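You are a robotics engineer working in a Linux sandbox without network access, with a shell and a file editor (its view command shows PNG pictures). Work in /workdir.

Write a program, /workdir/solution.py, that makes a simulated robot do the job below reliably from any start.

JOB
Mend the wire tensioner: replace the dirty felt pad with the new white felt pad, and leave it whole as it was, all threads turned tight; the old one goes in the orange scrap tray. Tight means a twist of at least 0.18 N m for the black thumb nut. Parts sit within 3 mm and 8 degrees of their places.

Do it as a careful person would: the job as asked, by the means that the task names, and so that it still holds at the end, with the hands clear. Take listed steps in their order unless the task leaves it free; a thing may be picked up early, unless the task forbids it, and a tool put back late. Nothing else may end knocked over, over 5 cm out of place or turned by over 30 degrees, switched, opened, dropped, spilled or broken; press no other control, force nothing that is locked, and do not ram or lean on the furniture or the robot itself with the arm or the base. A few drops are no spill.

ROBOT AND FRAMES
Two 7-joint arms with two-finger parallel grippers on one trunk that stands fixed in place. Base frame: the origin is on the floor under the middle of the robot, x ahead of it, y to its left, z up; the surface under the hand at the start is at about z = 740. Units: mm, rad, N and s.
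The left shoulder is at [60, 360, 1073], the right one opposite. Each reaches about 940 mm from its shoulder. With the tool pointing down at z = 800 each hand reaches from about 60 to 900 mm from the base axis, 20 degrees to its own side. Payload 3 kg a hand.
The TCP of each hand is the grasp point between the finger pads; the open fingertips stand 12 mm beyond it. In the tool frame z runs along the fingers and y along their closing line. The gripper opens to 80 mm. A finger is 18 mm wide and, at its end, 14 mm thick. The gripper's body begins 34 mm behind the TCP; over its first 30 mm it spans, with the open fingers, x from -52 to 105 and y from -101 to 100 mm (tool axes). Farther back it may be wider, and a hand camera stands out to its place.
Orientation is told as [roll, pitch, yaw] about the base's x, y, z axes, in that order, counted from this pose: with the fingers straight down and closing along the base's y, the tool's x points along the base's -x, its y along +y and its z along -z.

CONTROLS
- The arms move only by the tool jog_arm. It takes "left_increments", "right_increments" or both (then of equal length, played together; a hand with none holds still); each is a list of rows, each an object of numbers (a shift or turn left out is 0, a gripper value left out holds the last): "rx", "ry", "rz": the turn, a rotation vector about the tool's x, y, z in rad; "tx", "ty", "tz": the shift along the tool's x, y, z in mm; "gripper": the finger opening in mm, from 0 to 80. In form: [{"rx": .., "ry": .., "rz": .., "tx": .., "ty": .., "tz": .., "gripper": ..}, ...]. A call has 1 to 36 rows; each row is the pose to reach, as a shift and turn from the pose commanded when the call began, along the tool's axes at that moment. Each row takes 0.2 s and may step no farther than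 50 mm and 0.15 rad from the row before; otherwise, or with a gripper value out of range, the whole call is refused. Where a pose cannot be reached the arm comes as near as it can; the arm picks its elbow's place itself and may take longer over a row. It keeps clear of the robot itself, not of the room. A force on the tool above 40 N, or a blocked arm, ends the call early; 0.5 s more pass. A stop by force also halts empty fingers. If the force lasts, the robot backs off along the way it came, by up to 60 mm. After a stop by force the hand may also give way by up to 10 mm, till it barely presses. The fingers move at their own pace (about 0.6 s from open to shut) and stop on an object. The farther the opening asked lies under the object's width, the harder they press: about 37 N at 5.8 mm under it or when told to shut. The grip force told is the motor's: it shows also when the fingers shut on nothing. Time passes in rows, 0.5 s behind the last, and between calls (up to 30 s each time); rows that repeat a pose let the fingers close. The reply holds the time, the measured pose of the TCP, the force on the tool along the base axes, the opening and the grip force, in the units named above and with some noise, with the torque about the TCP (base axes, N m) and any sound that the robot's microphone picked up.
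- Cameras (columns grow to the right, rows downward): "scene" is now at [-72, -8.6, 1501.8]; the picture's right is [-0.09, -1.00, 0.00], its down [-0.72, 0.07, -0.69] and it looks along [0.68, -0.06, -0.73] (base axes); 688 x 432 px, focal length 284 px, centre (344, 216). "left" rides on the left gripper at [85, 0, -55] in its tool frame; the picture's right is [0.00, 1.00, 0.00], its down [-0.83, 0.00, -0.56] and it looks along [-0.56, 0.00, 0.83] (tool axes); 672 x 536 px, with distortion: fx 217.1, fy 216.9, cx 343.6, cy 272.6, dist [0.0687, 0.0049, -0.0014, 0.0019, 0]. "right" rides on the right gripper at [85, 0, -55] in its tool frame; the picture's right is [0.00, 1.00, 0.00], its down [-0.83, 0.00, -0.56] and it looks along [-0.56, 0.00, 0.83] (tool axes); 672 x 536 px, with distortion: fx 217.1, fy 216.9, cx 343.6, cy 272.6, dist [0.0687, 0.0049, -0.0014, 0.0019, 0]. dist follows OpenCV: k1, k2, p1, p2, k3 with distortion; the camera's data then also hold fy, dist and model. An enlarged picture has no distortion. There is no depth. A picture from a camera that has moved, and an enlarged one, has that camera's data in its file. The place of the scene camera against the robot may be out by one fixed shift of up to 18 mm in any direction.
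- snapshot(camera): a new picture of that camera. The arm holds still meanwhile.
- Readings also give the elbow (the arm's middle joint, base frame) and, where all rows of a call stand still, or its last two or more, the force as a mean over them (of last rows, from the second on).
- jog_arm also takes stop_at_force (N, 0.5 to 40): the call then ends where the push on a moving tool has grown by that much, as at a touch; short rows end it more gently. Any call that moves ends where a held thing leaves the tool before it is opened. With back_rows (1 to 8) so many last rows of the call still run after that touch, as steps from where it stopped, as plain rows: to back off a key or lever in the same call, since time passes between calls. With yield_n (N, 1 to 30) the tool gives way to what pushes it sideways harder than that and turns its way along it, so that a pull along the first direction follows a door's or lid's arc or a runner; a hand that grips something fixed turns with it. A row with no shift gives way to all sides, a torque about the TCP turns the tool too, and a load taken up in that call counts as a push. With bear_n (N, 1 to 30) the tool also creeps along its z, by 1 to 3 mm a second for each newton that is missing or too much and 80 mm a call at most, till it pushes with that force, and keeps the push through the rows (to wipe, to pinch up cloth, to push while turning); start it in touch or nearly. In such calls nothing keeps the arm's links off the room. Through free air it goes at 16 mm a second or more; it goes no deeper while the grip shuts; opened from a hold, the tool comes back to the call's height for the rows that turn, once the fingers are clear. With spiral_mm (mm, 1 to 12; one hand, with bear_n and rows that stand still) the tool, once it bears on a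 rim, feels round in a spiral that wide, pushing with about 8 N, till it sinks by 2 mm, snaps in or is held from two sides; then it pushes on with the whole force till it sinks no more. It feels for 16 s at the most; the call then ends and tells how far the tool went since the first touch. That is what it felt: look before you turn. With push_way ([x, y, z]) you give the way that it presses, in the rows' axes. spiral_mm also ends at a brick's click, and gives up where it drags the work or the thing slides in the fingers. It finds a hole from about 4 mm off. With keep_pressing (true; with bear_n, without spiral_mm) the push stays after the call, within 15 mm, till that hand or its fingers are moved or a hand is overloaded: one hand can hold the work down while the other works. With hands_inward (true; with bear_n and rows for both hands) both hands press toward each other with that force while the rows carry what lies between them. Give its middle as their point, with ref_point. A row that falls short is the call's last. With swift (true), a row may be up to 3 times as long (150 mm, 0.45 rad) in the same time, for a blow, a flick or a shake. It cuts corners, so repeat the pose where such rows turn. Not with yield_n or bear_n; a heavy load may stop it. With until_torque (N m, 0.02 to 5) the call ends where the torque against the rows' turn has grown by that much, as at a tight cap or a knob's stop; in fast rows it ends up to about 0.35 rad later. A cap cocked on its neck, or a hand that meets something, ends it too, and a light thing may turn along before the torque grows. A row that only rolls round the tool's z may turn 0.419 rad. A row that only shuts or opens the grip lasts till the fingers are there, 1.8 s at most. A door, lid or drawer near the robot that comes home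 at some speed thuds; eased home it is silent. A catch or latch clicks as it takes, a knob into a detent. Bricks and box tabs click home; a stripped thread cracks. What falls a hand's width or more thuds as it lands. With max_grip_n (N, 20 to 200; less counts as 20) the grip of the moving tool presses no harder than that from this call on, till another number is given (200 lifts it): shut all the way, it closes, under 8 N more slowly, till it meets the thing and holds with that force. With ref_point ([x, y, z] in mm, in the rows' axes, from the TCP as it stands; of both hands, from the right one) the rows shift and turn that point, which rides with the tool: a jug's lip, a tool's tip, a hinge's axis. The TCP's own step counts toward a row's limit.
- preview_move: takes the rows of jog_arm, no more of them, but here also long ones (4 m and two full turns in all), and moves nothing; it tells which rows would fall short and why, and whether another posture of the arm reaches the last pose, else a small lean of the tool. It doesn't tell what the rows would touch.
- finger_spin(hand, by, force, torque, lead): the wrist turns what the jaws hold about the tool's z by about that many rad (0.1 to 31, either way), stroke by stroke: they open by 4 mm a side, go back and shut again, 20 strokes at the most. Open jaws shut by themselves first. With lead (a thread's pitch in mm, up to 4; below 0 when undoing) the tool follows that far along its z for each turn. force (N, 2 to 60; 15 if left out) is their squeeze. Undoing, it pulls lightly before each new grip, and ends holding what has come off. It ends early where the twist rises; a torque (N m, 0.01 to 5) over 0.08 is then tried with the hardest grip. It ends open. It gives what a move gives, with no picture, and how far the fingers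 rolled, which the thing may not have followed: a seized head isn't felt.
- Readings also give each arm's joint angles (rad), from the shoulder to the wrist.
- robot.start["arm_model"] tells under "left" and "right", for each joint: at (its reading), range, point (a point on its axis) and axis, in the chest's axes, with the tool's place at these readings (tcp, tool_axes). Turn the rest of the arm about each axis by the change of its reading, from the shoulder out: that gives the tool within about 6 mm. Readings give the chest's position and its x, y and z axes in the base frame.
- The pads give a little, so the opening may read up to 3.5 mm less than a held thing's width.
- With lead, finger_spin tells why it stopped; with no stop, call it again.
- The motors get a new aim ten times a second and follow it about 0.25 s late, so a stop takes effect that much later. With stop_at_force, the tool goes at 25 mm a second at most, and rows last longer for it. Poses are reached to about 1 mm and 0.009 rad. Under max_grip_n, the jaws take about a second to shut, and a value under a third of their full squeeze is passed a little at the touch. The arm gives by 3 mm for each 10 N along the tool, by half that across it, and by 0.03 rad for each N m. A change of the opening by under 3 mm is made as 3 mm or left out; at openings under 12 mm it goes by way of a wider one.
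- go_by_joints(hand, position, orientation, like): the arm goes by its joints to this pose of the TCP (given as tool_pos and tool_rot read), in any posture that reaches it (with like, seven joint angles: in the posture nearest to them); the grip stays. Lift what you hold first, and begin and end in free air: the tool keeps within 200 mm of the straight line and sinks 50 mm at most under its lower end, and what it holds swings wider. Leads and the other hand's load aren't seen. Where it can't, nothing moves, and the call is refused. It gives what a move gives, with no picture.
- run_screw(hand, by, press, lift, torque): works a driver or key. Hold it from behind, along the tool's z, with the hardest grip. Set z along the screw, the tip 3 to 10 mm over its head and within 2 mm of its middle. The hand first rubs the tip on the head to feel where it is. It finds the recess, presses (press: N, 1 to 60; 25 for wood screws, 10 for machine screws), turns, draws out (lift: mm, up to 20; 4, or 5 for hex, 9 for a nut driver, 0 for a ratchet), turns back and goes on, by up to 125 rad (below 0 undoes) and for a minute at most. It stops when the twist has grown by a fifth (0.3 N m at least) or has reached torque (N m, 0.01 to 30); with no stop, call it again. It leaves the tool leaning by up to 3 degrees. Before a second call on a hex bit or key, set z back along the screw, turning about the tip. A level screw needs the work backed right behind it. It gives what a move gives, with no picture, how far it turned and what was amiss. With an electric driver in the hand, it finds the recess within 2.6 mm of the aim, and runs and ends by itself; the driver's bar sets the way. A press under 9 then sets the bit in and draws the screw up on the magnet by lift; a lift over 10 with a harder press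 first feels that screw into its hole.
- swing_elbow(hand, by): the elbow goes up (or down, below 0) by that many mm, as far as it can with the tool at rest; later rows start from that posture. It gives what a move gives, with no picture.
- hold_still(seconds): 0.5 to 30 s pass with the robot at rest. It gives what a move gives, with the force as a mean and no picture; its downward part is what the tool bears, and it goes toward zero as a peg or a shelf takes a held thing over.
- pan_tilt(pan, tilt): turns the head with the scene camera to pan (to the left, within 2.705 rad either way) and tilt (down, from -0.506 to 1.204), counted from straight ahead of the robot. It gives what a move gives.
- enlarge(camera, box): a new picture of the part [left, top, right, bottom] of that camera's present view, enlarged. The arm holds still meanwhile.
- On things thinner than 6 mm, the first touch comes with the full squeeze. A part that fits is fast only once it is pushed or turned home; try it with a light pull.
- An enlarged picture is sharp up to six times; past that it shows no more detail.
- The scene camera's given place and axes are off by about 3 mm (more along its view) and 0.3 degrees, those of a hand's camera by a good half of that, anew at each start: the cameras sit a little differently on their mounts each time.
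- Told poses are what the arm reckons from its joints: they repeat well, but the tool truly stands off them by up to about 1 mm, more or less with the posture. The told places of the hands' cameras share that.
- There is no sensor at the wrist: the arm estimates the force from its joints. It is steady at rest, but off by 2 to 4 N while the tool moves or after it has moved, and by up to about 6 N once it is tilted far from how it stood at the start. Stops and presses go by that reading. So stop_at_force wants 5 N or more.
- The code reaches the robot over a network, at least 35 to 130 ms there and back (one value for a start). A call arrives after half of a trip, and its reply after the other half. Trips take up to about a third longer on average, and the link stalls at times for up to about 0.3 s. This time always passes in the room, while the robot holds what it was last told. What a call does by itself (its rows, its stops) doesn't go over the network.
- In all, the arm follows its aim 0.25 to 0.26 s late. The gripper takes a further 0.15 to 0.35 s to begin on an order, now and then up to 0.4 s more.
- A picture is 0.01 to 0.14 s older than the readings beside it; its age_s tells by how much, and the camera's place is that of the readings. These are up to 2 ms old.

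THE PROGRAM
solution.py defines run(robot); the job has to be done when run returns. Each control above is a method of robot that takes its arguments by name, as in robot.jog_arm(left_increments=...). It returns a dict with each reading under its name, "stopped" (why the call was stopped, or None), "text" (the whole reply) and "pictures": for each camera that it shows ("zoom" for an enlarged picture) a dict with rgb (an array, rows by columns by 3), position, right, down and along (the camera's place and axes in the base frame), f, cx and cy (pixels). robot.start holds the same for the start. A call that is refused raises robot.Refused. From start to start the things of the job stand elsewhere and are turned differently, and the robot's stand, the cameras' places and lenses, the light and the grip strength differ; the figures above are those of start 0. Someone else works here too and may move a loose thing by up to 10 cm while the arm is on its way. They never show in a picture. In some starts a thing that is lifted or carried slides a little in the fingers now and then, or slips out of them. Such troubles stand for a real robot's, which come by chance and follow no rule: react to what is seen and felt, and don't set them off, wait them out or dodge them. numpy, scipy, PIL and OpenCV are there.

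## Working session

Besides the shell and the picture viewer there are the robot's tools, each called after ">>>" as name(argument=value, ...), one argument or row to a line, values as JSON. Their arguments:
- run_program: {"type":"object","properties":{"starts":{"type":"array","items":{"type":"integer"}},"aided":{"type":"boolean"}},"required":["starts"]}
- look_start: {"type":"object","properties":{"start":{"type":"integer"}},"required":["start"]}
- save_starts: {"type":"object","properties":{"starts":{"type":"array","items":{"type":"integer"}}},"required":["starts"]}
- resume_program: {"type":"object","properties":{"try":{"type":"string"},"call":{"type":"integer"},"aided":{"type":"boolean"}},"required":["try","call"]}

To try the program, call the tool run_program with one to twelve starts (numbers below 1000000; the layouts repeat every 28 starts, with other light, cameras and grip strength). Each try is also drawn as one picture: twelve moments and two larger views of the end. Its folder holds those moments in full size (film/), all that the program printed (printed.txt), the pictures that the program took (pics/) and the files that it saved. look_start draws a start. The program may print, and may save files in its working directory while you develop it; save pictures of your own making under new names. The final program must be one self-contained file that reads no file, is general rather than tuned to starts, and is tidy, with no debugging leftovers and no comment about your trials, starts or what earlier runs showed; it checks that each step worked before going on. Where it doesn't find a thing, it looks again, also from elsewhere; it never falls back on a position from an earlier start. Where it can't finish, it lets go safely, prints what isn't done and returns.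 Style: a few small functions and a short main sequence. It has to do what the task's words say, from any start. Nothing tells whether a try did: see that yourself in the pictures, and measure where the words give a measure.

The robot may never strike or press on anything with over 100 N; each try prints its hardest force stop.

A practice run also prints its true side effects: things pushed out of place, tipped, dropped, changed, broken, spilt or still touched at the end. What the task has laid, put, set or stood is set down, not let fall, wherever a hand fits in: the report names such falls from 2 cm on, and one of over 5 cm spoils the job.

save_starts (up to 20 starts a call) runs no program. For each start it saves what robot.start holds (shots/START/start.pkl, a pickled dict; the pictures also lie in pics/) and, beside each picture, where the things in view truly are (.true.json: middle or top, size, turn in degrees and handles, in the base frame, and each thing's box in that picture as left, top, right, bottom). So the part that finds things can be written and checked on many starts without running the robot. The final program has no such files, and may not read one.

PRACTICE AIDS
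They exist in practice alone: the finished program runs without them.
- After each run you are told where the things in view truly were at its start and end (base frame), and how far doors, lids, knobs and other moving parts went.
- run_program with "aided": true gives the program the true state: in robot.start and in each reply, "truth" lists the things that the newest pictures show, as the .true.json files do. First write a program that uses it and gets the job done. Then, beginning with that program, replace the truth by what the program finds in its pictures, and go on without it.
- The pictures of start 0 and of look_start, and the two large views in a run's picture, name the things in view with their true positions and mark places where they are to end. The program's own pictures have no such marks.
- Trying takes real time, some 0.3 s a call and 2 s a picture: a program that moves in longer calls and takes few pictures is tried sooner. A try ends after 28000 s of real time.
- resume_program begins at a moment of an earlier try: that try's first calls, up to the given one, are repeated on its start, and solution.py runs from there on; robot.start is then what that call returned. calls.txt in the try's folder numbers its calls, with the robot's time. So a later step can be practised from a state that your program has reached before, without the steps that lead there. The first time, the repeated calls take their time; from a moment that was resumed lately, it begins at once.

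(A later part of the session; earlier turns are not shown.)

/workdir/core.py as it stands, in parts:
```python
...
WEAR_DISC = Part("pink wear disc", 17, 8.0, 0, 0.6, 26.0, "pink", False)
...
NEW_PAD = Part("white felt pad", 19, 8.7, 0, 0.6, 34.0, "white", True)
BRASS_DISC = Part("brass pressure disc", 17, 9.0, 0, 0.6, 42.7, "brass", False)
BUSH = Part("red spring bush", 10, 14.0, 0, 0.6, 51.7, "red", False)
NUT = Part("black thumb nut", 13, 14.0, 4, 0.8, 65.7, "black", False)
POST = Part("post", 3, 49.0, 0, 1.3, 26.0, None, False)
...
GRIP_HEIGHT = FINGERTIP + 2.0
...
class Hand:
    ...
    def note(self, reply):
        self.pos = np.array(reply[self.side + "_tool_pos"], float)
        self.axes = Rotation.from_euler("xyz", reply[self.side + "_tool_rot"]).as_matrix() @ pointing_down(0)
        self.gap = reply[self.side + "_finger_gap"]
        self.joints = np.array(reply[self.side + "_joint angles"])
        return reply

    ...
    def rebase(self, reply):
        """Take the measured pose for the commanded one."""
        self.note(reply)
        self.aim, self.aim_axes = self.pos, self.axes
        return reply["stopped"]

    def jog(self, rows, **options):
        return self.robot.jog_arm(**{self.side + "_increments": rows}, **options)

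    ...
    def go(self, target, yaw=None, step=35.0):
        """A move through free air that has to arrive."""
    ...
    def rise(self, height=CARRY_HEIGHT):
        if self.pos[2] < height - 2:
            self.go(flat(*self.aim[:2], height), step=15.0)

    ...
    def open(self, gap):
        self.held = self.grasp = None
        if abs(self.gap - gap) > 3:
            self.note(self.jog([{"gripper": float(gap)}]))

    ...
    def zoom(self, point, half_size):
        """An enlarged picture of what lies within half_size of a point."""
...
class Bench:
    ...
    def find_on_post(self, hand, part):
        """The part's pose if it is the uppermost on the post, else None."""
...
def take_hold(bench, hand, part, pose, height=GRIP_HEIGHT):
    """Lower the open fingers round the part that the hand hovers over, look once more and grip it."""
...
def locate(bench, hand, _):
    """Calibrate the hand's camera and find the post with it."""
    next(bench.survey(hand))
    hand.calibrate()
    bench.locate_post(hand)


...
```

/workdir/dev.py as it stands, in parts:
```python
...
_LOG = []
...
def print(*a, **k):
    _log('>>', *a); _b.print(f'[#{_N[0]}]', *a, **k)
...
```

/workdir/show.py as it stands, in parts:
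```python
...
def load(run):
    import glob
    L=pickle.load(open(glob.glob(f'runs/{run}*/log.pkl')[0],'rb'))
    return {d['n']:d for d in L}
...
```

```bash
cd /workdir && cat > exp14.py <<'E'

_job = _core_run
def _core_run(robot):
    global Bench, Hand
    made = {}
    B, H = Bench, Hand
    def mkb():
        made['b'] = B(); return made['b']
    def mkh(r, side):
        made[side] = H(r, side); return made[side]
    Bench, Hand = mkb, mkh
    _job(robot)
    Bench, Hand = B, H
    bench, h = made['b'], made['left']
    pose = bench.find_on_post(h, NUT)
    take_hold(bench, h, NUT, pose, GRIP_HEIGHT - 4)
    h.note(h.jog([{'gripper': 0.0}] * 2, max_grip_n=200))
    m0 = robot.hold_still(seconds=1.0)['left_moment'][2]
    out = []
    for k in range(7):
        h.jog([{'rz': 0.03}] * 2)
        r = robot.hold_still(seconds=0.5)
        out.append((r['left_tool_rot'][2], round(r['left_moment'][2] - m0, 3)))
    print('tighten further', m0, out)
    h.rebase(r); h.open(44); h.rise()
E
cat core.py dev.py exp14.py > solution.py
```

```text
(no output)
```

>>> run_program(
  starts=[23,24,25,26,27,17],
  aided=true,
)

```text
start 23: the program ran to its end; ended at 327 s after 104 calls; force stops 0; side effects: none; picture: runs/026_start23/film.png
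truly, at the start (base frame, mm): tensioner plate middle [552.0, -31.0, 777.0], turned -54.0 degrees; pink wear disc middle [529.0, 1.0, 770.0], turned -54.0 degrees; white felt pad middle [597.0, 184.0, 750.0], turned -97.0 degrees; brass pressure disc middle [529.0, 1.0, 787.0], turned -54.0 degrees; red spring bush middle [529.0, 1.0, 799.0], turned -54.0 degrees; large wire pulley middle [582.0, -44.0, 774.0], turned -54.0 degrees; small wire pulley middle [581.0, -100.0, 774.0], turned -54.0 degrees; black thumb nut middle [529.0, 1.0, 813.0], turned -54.0 degrees; blue axle cap middle [582.0, -44.0, 788.0], turned -54.0 degrees; blue axle cap middle [581.0, -100.0, 788.0], turned -54.0 degrees; dirty felt pad middle [529.0, 1.0, 778.0], turned -54.0 degrees; orange scrap tray top [627.0, -326.0, 744.0], turned -95.0 degrees; spares board middle [597.0, 184.0, 743.0], turned -97.0 degrees; orange scrap tray middle [627.0, -326.0, 751.0], turned -95.0 degrees; tensioner leaflet middle [871.0, -50.0, 873.0], turned -89.0 degrees
truly, at the end (base frame, mm): tensioner plate middle [552.0, -31.0, 777.0], turned -54.0 degrees; pink wear disc middle [529.0, 1.0, 770.0], turned -54.0 degrees; white felt pad middle [597.0, 184.0, 750.0], turned -97.0 degrees; brass pressure disc middle [437.0, -88.0, 744.0], turned -47.0 degrees; red spring bush middle [424.0, 90.0, 747.0], turned -47.0 degrees; large wire pulley middle [582.0, -44.0, 774.0], turned -54.0 degrees; small wire pulley middle [581.0, -100.0, 774.0], turned -54.0 degrees; black thumb nut middle [407.0, 0.0, 747.0], turned -47.0 degrees; blue axle cap middle [582.0, -44.0, 788.0], turned -54.0 degrees; blue axle cap middle [581.0, -100.0, 788.0], turned -54.0 degrees; dirty felt pad middle [529.0, 1.0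, 778.0], turned -54.0 degrees; orange scrap tray top [627.0, -326.0, 744.0], turned -95.0 degrees; spares board middle [597.0, 184.0, 743.0], turned -97.0 degrees; orange scrap tray middle [627.0, -326.0, 751.0], turned -95.0 degrees; tensioner leaflet middle [871.0, -50.0, 873.0], turned -89.0 degrees; blue work t-shirt middle [869.0, -441.0, 786.0], its own corners (two of the hem, then the upper outer ends) [[967.0, -484.0, 742.0], [935.0, -466.0, 741.0], [966.0, -401.0, 770.0], [965.0, -416.0, 744.0]], the middle of its top edge [810.0, -419.0, 818.0], 12% lying open
[#86] While trying to locate the post: the right camera does not show the fingers clearly
[#89] While trying to locate the post: the right camera does not show the fingers clearly
[#92] While trying to locate the post: the right camera does not show the fingers clearly
[#95] While trying to locate the post: the right camera does not show the fingers clearly
[#98] While trying to locate the post: the right camera does not show the fingers clearly
[#101] While trying to locate the post: the right camera does not show the fingers clearly
[#102] Not done: locate the post; scrap the dirty felt pad; clear the post; put on the white felt pad; put on the brass pressure disc; put on the red spring bush; screw on the black thumb nut; clear the post
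Traceback (most recent call last):
  File "solution.py", line 1120, in run
    _core_run(_Spy(robot))
    ~~~~~~~~~^^^^^^^^^^^^^
  File "solution.py", line 1142, in _core_run
    take_hold(bench, h, NUT, pose, GRIP_HEIGHT - 4)
    ~~~~~~~~~^^^^^^^^^^^^^^^^^^^^^^^^^^^^^^^^^^^^^^
  File "solution.py", line 817, in take_hold
    hand.align(flat(*pose.foot[:2], hand.aim[2]), 1.0)
                     ^^^^^^^^^
AttributeError: 'NoneType' object has no attribute 'foot'

start 24: the program ran to its end; ended at 727 s after 257 calls; force stops 0; side effects: none; picture: runs/026_start24/film.png
truly, at the start (base frame, mm): tensioner plate middle [459.0, -180.0, 777.0], turned -97.0 degrees; pink wear disc middle [464.0, -140.0, 770.0], turned -97.0 degrees; white felt pad middle [600.0, 280.0, 750.0], turned -90.0 degrees; brass pressure disc middle [464.0, -140.0, 787.0], turned -97.0 degrees; red spring bush middle [464.0, -140.0, 799.0], turned -97.0 degrees; large wire pulley middle [472.0, -210.0, 774.0], turned -97.0 degrees; small wire pulley middle [432.0, -250.0, 774.0], turned -97.0 degrees; black thumb nut middle [464.0, -140.0, 813.0], turned -97.0 degrees; blue axle cap middle [472.0, -210.0, 788.0], turned -97.0 degrees; blue axle cap middle [432.0, -250.0, 788.0], turned -97.0 degrees; dirty felt pad middle [464.0, -140.0, 778.0], turned -97.0 degrees; orange scrap tray top [620.0, -226.0, 744.0], turned -126.0 degrees; orange scrap tray middle [620.0, -226.0, 751.0], turned -126.0 degrees; spares board middle [600.0, 280.0, 743.0], turned -90.0 degrees; tensioner leaflet middle [853.0, 65.0, 873.0], turned -94.0 degrees
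truly, at the end (base frame, mm): tensioner plate middle [458.0, -178.0, 777.0], turned -97.0 degrees; pink wear disc middle [463.0, -139.0, 770.0], turned -97.0 degrees; white felt pad middle [463.0, -138.0, 778.0], turned -46.0 degrees; brass pressure disc middle [462.0, -138.0, 787.0], turned -98.0 degrees; red spring bush middle [462.0, -139.0, 799.0], turned -98.0 degrees; large wire pulley middle [471.0, -208.0, 774.0], turned -97.0 degrees; small wire pulley middle [432.0, -249.0, 774.0], turned -96.0 degrees; black thumb nut middle [463.0, -138.0, 813.0], turned -130.0 degrees; blue axle cap middle [471.0, -208.0, 788.0], turned -97.0 degrees; blue axle cap middle [432.0, -248.0, 788.0], turned -97.0 degrees; dirty felt pad middle [623.0, -227.0, 748.0], turned -143.0 degrees; orange scrap tray top [620.0, -226.0, 744.0], turned -126.0 degrees; orange scrap tray middle [620.0, -226.0, 751.0], turned -126.0 degrees; tensioner leaflet middle [853.0, 65.0, 873.0], turned -94.0 degrees; blue work t-shirt middle [868.0, -341.0, 786.0], its own corners (two of the hem, then the upper outer ends) [[967.0, -384.0, 742.0], [935.0, -366.0, 741.0], [965.0, -302.0, 770.0], [965.0, -316.0, 744.0]], the middle of its top edge [810.0, -319.0, 818.0], 12% lying open
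[#232] The tensioner is mended.
[#255] tighten further 0.05 [(0.758, 0.21), (0.728, 0.32), (0.698, 0.41), (0.67, 0.19), (0.637, 0.16), (0.609, 0.15), (0.582, 0.23)]

start 25: the program ran to its end; ended at 702 s after 245 calls; force stops 0; side effects: none; picture: runs/026_start25/film.png
truly, at the start (base frame, mm): tensioner plate middle [619.0, 76.0, 777.0], turned -57.0 degrees; pink wear disc middle [597.0, 110.0, 770.0], turned -57.0 degrees; white felt pad middle [636.0, 359.0, 750.0], turned -86.0 degrees; brass pressure disc middle [597.0, 110.0, 787.0], turned -57.0 degrees; red spring bush middle [597.0, 110.0, 799.0], turned -57.0 degrees; large wire pulley middle [648.0, 62.0, 774.0], turned -57.0 degrees; small wire pulley middle [645.0, 5.0, 774.0], turned -57.0 degrees; black thumb nut middle [597.0, 110.0, 813.0], turned -57.0 degrees; blue axle cap middle [648.0, 62.0, 788.0], turned -57.0 degrees; blue axle cap middle [645.0, 5.0, 788.0], turned -57.0 degrees; dirty felt pad middle [597.0, 110.0, 778.0], turned -57.0 degrees; orange scrap tray top [684.0, -197.0, 744.0], turned -93.0 degrees; orange scrap tray middle [684.0, -197.0, 751.0], turned -93.0 degrees; spares board middle [636.0, 359.0, 743.0], turned -86.0 degrees; blue work t-shirt middle [918.0, -291.0, 786.0], its own corners (two of the hem, then the upper outer ends) [[1017.0, -334.0, 742.0], [985.0, -316.0, 741.0], [1015.0, -252.0, 770.0], [1015.0, -266.0, 744.0]], the middle of its top edge [860.0, -269.0, 818.0], 12% lying open; tensioner leaflet middle [899.0, 116.0, 873.0], turned -98.0 degrees
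truly, at the end (base frame, mm): tensioner plate middle [619.0, 76.0, 777.0], turned -57.0 degrees; pink wear disc middle [597.0, 110.0, 770.0], turned -55.0 degrees; white felt pad middle [597.0, 110.0, 778.0], turned -101.0 degrees; brass pressure disc middle [597.0, 110.0, 787.0], turned -56.0 degrees; red spring bush middle [597.0, 110.0, 799.0], turned -57.0 degrees; large wire pulley middle [648.0, 62.0, 774.0], turned -56.0 degrees; small wire pulley middle [644.0, 6.0, 774.0], turned -57.0 degrees; black thumb nut middle [597.0, 110.0, 813.0], turned -82.0 degrees; blue axle cap middle [648.0, 62.0, 788.0], turned -57.0 degrees; blue axle cap middle [644.0, 6.0, 788.0], turned -57.0 degrees; dirty felt pad middle [689.0, -196.0, 748.0], turned -36.0 degrees; orange scrap tray top [685.0, -196.0, 744.0], turned -93.0 degrees; spares board middle [636.0, 359.0, 743.0], turned -86.0 degrees; tensioner leaflet middle [899.0, 116.0, 873.0], turned -98.0 degrees; orange scrap tray middle [685.0, -196.0, 751.0], turned -93.0 degrees
[#221] The tensioner is mended.
[#243] tighten further 0.01 [(-0.286, 0.02), (-0.318, 0.05), (-0.344, 0.03), (-0.377, 0.08), (-0.407, 0.1), (-0.438, 0.12), (-0.464, 0.14)]

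start 26: the program ran to its end; ended at 709 s after 247 calls; force stops 0; side effects: none; picture: runs/026_start26/film.png
truly, at the start (base frame, mm): tensioner plate middle [705.0, -83.0, 777.0], turned -50.0 degrees; pink wear disc middle [679.0, -52.0, 770.0], turned -50.0 degrees; white felt pad middle [719.0, 193.0, 750.0], turned -89.0 degrees; brass pressure disc middle [679.0, -52.0, 787.0], turned -50.0 degrees; red spring bush middle [679.0, -52.0, 799.0], turned -50.0 degrees; large wire pulley middle [735.0, -94.0, 774.0], turned -50.0 degrees; small wire pulley middle [738.0, -150.0, 774.0], turned -50.0 degrees; black thumb nut middle [679.0, -52.0, 813.0], turned -50.0 degrees; blue axle cap middle [735.0, -94.0, 788.0], turned -50.0 degrees; blue axle cap middle [738.0, -150.0, 788.0], turned -50.0 degrees; dirty felt pad middle [679.0, -52.0, 778.0], turned -50.0 degrees; orange scrap tray top [709.0, -319.0, 744.0], turned -73.0 degrees; spares board middle [719.0, 193.0, 743.0], turned -89.0 degrees; orange scrap tray middle [709.0, -319.0, 751.0], turned -73.0 degrees
truly, at the end (base frame, mm): tensioner plate middle [705.0, -83.0, 777.0], turned -50.0 degrees; pink wear disc middle [679.0, -52.0, 770.0], turned -49.0 degrees; white felt pad middle [679.0, -52.0, 778.0], turned -97.0 degrees; brass pressure disc middle [679.0, -52.0, 787.0], turned -50.0 degrees; red spring bush middle [679.0, -53.0, 799.0], turned -85.0 degrees; large wire pulley middle [735.0, -94.0, 774.0], turned -50.0 degrees; small wire pulley middle [738.0, -150.0, 774.0], turned -50.0 degrees; black thumb nut middle [679.0, -52.0, 813.0], turned -72.0 degrees; blue axle cap middle [735.0, -94.0, 788.0], turned -50.0 degrees; blue axle cap middle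 [738.0, -150.0, 788.0], turned -50.0 degrees; dirty felt pad middle [708.0, -318.0, 748.0], turned -42.0 degrees; orange scrap tray top [708.0, -319.0, 744.0], turned -73.0 degrees; spares board middle [719.0, 193.0, 743.0], turned -89.0 degrees; tensioner leaflet middle [970.0, -58.0, 873.0], turned -91.0 degrees; orange scrap tray middle [708.0, -319.0, 751.0], turned -73.0 degrees
[#223] The tensioner is mended.
[#245] tighten further 0.08 [(-0.159, 0.05), (-0.189, 0.01), (-0.22, 0.07), (-0.248, 0.21), (-0.281, 0.09), (-0.312, -0.02), (-0.339, -0.03)]

start 27: the program ran to its end; ended at 711 s after 243 calls; force stops 0; side effects: none; picture: runs/026_start27/film.png
truly, at the start (base frame, mm): tensioner plate middle [722.0, -16.0, 777.0], turned -97.0 degrees; pink wear disc middle [727.0, 24.0, 770.0], turned -97.0 degrees; white felt pad middle [665.0, 302.0, 750.0], turned -89.0 degrees; brass pressure disc middle [727.0, 24.0, 787.0], turned -97.0 degrees; red spring bush middle [727.0, 24.0, 799.0], turned -97.0 degrees; large wire pulley middle [734.0, -46.0, 774.0], turned -97.0 degrees; small wire pulley middle [695.0, -86.0, 774.0], turned -97.0 degrees; black thumb nut middle [727.0, 24.0, 813.0], turned -97.0 degrees; blue axle cap middle [734.0, -46.0, 788.0], turned -97.0 degrees; blue axle cap middle [695.0, -86.0, 788.0], turned -97.0 degrees; dirty felt pad middle [727.0, 24.0, 778.0], turned -97.0 degrees; orange scrap tray top [651.0, -230.0, 744.0], turned -71.0 degrees; orange scrap tray middle [651.0, -230.0, 751.0], turned -71.0 degrees; spares board middle [665.0, 302.0, 743.0], turned -89.0 degrees
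truly, at the end (base frame, mm): tensioner plate middle [721.0, -15.0, 777.0], turned -97.0 degrees; pink wear disc middle [726.0, 24.0, 770.0], turned -97.0 degrees; white felt pad middle [726.0, 24.0, 778.0], turned -43.0 degrees; brass pressure disc middle [726.0, 24.0, 787.0], turned -97.0 degrees; red spring bush middle [725.0, 24.0, 799.0], turned -97.0 degrees; large wire pulley middle [733.0, -45.0, 774.0], turned -97.0 degrees; small wire pulley middle [695.0, -86.0, 774.0], turned -97.0 degrees; black thumb nut middle [726.0, 24.0, 813.0], turned -132.0 degrees; blue axle cap middle [734.0, -45.0, 788.0], turned -97.0 degrees; blue axle cap middle [694.0, -86.0, 788.0], turned -97.0 degrees; dirty felt pad middle [653.0, -233.0, 748.0], turned -145.0 degrees; orange scrap tray top [652.0, -230.0, 744.0], turned -71.0 degrees; tensioner leaflet middle [914.0, 26.0, 873.0], turned -89.0 degrees; orange scrap tray middle [652.0, -230.0, 751.0], turned -71.0 degrees; spares board middle [665.0, 302.0, 743.0], turned -89.0 degrees; blue work t-shirt middle [918.0, -341.0, 786.0], its own corners (two of the hem, then the upper outer ends) [[1017.0, -384.0, 742.0], [985.0, -366.0, 741.0], [1015.0, -302.0, 770.0], [1015.0, -316.0, 744.0]], the middle of its top edge [860.0, -319.0, 818.0], 12% lying open
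[#219] The tensioner is mended.
[#241] tighten further 0.07 [(0.754, 0.2), (0.728, 0.16), (0.698, 0.16), (0.668, 0.14), (0.639, 0.16), (0.605, 0.08), (0.576, 0.16)]

start 17: the program ran to its end; ended at 692 s after 246 calls; force stops 0; side effects: none; picture: runs/026_start17/film.png
truly, at the start (base frame, mm): tensioner plate middle [545.0, -12.0, 777.0], turned -69.0 degrees; pink wear disc middle [531.0, 25.0, 770.0], turned -69.0 degrees; white felt pad middle [610.0, 183.0, 750.0], turned -90.0 degrees; brass pressure disc middle [531.0, 25.0, 787.0], turned -69.0 degrees; red spring bush middle [531.0, 25.0, 799.0], turned -69.0 degrees; large wire pulley middle [570.0, -33.0, 774.0], turned -69.0 degrees; small wire pulley middle [554.0, -87.0, 774.0], turned -69.0 degrees; black thumb nut middle [531.0, 25.0, 813.0], turned -69.0 degrees; blue axle cap middle [570.0, -33.0, 788.0], turned -69.0 degrees; blue axle cap middle [554.0, -87.0, 788.0], turned -69.0 degrees; dirty felt pad middle [531.0, 25.0, 778.0], turned -69.0 degrees; orange scrap tray top [586.0, -335.0, 744.0], turned -104.0 degrees; orange scrap tray middle [586.0, -335.0, 751.0], turned -104.0 degrees; spares board middle [610.0, 183.0, 743.0], turned -90.0 degrees; tensioner leaflet middle [860.0, -53.0, 873.0], turned -91.0 degrees; blue work t-shirt middle [868.0, -441.0, 786.0], its own corners (two of the hem, then the upper outer ends) [[967.0, -484.0, 742.0], [935.0, -466.0, 741.0], [965.0, -402.0, 770.0], [965.0, -416.0, 744.0]], the middle of its top edge [810.0, -419.0, 818.0], 12% lying open
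truly, at the end (base frame, mm): tensioner plate middle [545.0, -12.0, 777.0], turned -69.0 degrees; pink wear disc middle [530.0, 25.0, 770.0], turned -69.0 degrees; white felt pad middle [530.0, 25.0, 778.0], turned -120.0 degrees; brass pressure disc middle [530.0, 25.0, 787.0], turned -69.0 degrees; red spring bush middle [530.0, 25.0, 799.0], turned -65.0 degrees; large wire pulley middle [570.0, -32.0, 774.0], turned -69.0 degrees; small wire pulley middle [554.0, -87.0, 774.0], turned -69.0 degrees; black thumb nut middle [530.0, 25.0, 813.0], turned -96.0 degrees; blue axle cap middle [570.0, -32.0, 788.0], turned -69.0 degrees; blue axle cap middle [554.0, -87.0, 788.0], turned -69.0 degrees; dirty felt pad middle [589.0, -335.0, 748.0], turned -37.0 degrees; orange scrap tray top [586.0, -335.0, 744.0], turned -104.0 degrees; spares board middle [610.0, 183.0, 743.0], turned -90.0 degrees; orange scrap tray middle [586.0, -335.0, 751.0], turned -104.0 degrees; tensioner leaflet middle [860.0, -53.0, 873.0], turned -91.0 degrees; blue work t-shirt middle [868.0, -441.0, 786.0], its own corners (two of the hem, then the upper outer ends) [[967.0, -484.0, 742.0], [935.0, -466.0, 741.0], [965.0, -402.0, 770.0], [965.0, -416.0, 744.0]], the middle of its top edge [810.0, -419.0, 818.0], 12% lying open
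[#221] The tensioner is mended.
[#244] tighten further -0.07 [(-0.548, -0.01), (-0.578, 0.38), (-0.606, 0.2), (-0.637, 0.3), (-0.668, 0.19), (-0.694, 0.14), (-0.724, 0.29)]
```

```bash
cd /workdir && grep -h "fing spin<screw" runs/026_start2[4-7]/log.txt | sed 's/E\[[^]]*\]//; s/ \+/ /g' | cut -c1-230 | head -8; cat > exp15.py <<'E'

def _core_run(robot):
    import pickle, json
    s0=pickle.load(open('/workdir/shots/25/start.pkl','rb'))
    r=robot.hold_still(seconds=0.5)
    robot.start=dict(s0,**{k:v for k,v in r.items() if k!='pictures'})
    bench, h = Bench(), Hand(robot,'left')
    bench.stack=[WEAR_DISC,NEW_PAD,BRASS_DISC,BUSH,NUT]
    locate(bench,h,POST)
    pose = bench.find_on_post(h, NUT)
    h.go(h.aim,-0.5)
    take_hold(bench, h, NUT, pose, GRIP_HEIGHT - 4)
    h.note(h.jog([{'gripper': 0.0}] * 2, max_grip_n=200))
    out=[]
    def true():
        h.zoom(h.pos,60); T={t['name']:t for t in _LOG[-1]['truth']}
        return {k:v for k,v in T['black thumb nut'].items() if k not in ('name','box','size')}, T.get('tensioner plate',{}).get('turn')
    print(true())
    for k,d in enumerate([-0.04]*25+[0.04]*60):
        r=h.jog([{'rz': d}] * 3)
        out.append(dict(k=k,yaw=r['left_tool_rot'][2],m=r['left_moment'][2],g=r['left_grip_force'],t=true() if k%5==4 else None,txt=r['text'][-200:]))
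    json.dump(out,open('sweep.json','w'))
    h.rebase(r); h.open(44); h.rise()
E
cat core.py dev.py exp15.py > solution.py; python3 show.py 026_start23 86 5 >/dev/null 2>&1; grep -n "calibrate" runs/026_start23/log.txt | head -4 | cut -c1-120
```

```text
 #216 573.4 fing spin<screw_on l [462.5, -138.9, 823.7] y2.756 gap 38.9 g0.0 {'by': 20.0, 'lead': 1.0, 'force': 25, 'torque': 0.12} ['fingers rolled: 20.001', 'strokes: 7']
 #217 637.2 fing spin<screw_on l [462.4, -138.6, 822.0] y1.524 gap 38.9 g0.2 {'by': 20.0, 'lead': 1.0, 'force': 25, 'torque': 0.12} ['fingers rolled: 16.93', 'strokes: 6']
 #218 661.8 fing spin<screw_on l [462.6, -138.7, 822.0] y-1.443 gap 38.9 g0.1 {'by': 20.0, 'lead': 1.0, 'force': 25, 'torque': 0.12} STOP the twist at the wrist rose to the torque asked for ['fingers rolled: 0.663', 'strokes: 2']
 #227 687.5 fing spin<screw_on l [461.5, -138.8, 815.8] y0.461 gap 38.6 g0.0 {'by': 1.5, 'lead': 1.0, 'force': 60, 'torque': 0.261} STOP the twist at the wrist rose to the torque asked for ['fingers rolled: 0.035', 'strokes: 2']
 #205 554.5 fing spin<screw_on l [596.4, 109.6, 826.1] y1.997 gap 39.0 g0.1 {'by': 20.0, 'lead': 1.0, 'force': 25, 'torque': 0.12} ['fingers rolled: 19.722', 'strokes: 7']
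 #206 617.6 fing spin<screw_on l [596.6, 109.1, 826.5] y1.981 gap 38.9 g0.2 {'by': 20.0, 'lead': 1.0, 'force': 25, 'torque': 0.12} ['fingers rolled: 15.708', 'strokes: 6']
 #207 642.5 fing spin<screw_on l [596.7, 109.3, 826.6] y-2.475 gap 39.0 g0.0 {'by': 20.0, 'lead': 1.0, 'force': 25, 'torque': 0.12} STOP the twist at the wrist rose to the torque asked for ['fingers rolled: 1.937', 'strokes: 3']
 #216 667.1 fing spin<screw_on l [594.8, 110.0, 816.0] y-0.682 gap 38.7 g0.1 {'by': 1.5, 'lead': 1.0, 'force': 60, 'torque': 0.261} STOP the twist at the wrist rose to the torque asked for ['fingers rolled: 0.192', 'strokes: 2']
4:  #4 4.8 jog_ open<calibrate<locate l [490.1, 60.6, 1100.1] y0.0 gap 60.1 g0.0 E[100, 325, 1395]   
5:  #5 4.8 enla zoom<calibrate<locate l [490.1, 60.6, 1100.1] y0.0 gap 60.1 g0.0 E[100, 325, 1395]   
98:  #85 312.7 jog_ open<calibrate<locate r [490.1, -60.3, 1099.7] y0.0 gap 60.1 g0.0 E[103, -329, 1394]   
99:  #86 312.7 enla zoom<calibrate<locate r [490.1, -60.3, 1099.7] y0.0 gap 60.1 g0.0 E[103, -329, 1394]   
```

>>> resume_program(
  try="026_start25",
  call=221,
  aided=true,
)

```text
start 25: the program ran to its end; ended at 801 s after 125 calls; force stops 0; side effects: none; picture: runs/027_start25/film.png
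truly, at the start (base frame, mm): tensioner plate middle [619.0, 76.0, 777.0], turned -57.0 degrees; pink wear disc middle [597.0, 110.0, 770.0], turned -57.0 degrees; white felt pad middle [636.0, 359.0, 750.0], turned -86.0 degrees; brass pressure disc middle [597.0, 110.0, 787.0], turned -57.0 degrees; red spring bush middle [597.0, 110.0, 799.0], turned -57.0 degrees; large wire pulley middle [648.0, 62.0, 774.0], turned -57.0 degrees; small wire pulley middle [645.0, 5.0, 774.0], turned -57.0 degrees; black thumb nut middle [597.0, 110.0, 813.0], turned -57.0 degrees; blue axle cap middle [648.0, 62.0, 788.0], turned -57.0 degrees; blue axle cap middle [645.0, 5.0, 788.0], turned -57.0 degrees; dirty felt pad middle [597.0, 110.0, 778.0], turned -57.0 degrees; orange scrap tray top [684.0, -197.0, 744.0], turned -93.0 degrees; orange scrap tray middle [684.0, -197.0, 751.0], turned -93.0 degrees; spares board middle [636.0, 359.0, 743.0], turned -86.0 degrees; blue work t-shirt middle [918.0, -291.0, 786.0], its own corners (two of the hem, then the upper outer ends) [[1017.0, -334.0, 742.0], [985.0, -316.0, 741.0], [1015.0, -252.0, 770.0], [1015.0, -266.0, 744.0]], the middle of its top edge [860.0, -269.0, 818.0], 12% lying open; tensioner leaflet middle [899.0, 116.0, 873.0], turned -98.0 degrees
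truly, at the end (base frame, mm): tensioner plate middle [619.0, 76.0, 777.0], turned -57.0 degrees; pink wear disc middle [597.0, 110.0, 770.0], turned -56.0 degrees; white felt pad middle [597.0, 110.0, 778.0], turned -101.0 degrees; brass pressure disc middle [597.0, 110.0, 787.0], turned -57.0 degrees; red spring bush middle [597.0, 110.0, 799.0], turned -58.0 degrees; large wire pulley middle [648.0, 62.0, 774.0], turned -57.0 degrees; small wire pulley middle [644.0, 6.0, 774.0], turned -57.0 degrees; black thumb nut middle [597.0, 110.0, 813.0], turned -91.0 degrees; blue axle cap middle [648.0, 62.0, 788.0], turned -57.0 degrees; blue axle cap middle [644.0, 6.0, 788.0], turned -57.0 degrees; dirty felt pad middle [689.0, -196.0, 748.0], turned -36.0 degrees; orange scrap tray top [685.0, -196.0, 744.0], turned -93.0 degrees; spares board middle [636.0, 359.0, 743.0], turned -86.0 degrees; tensioner leaflet middle [899.0, 116.0, 873.0], turned -98.0 degrees; orange scrap tray middle [685.0, -196.0, 751.0], turned -93.0 degrees
[#21] ({'centre': [597.0, 110.0, 813.0], 'yaw': -72.0, 'tilt': 0, 'foot_top_z': [806.0, 820.0]}, None)
```

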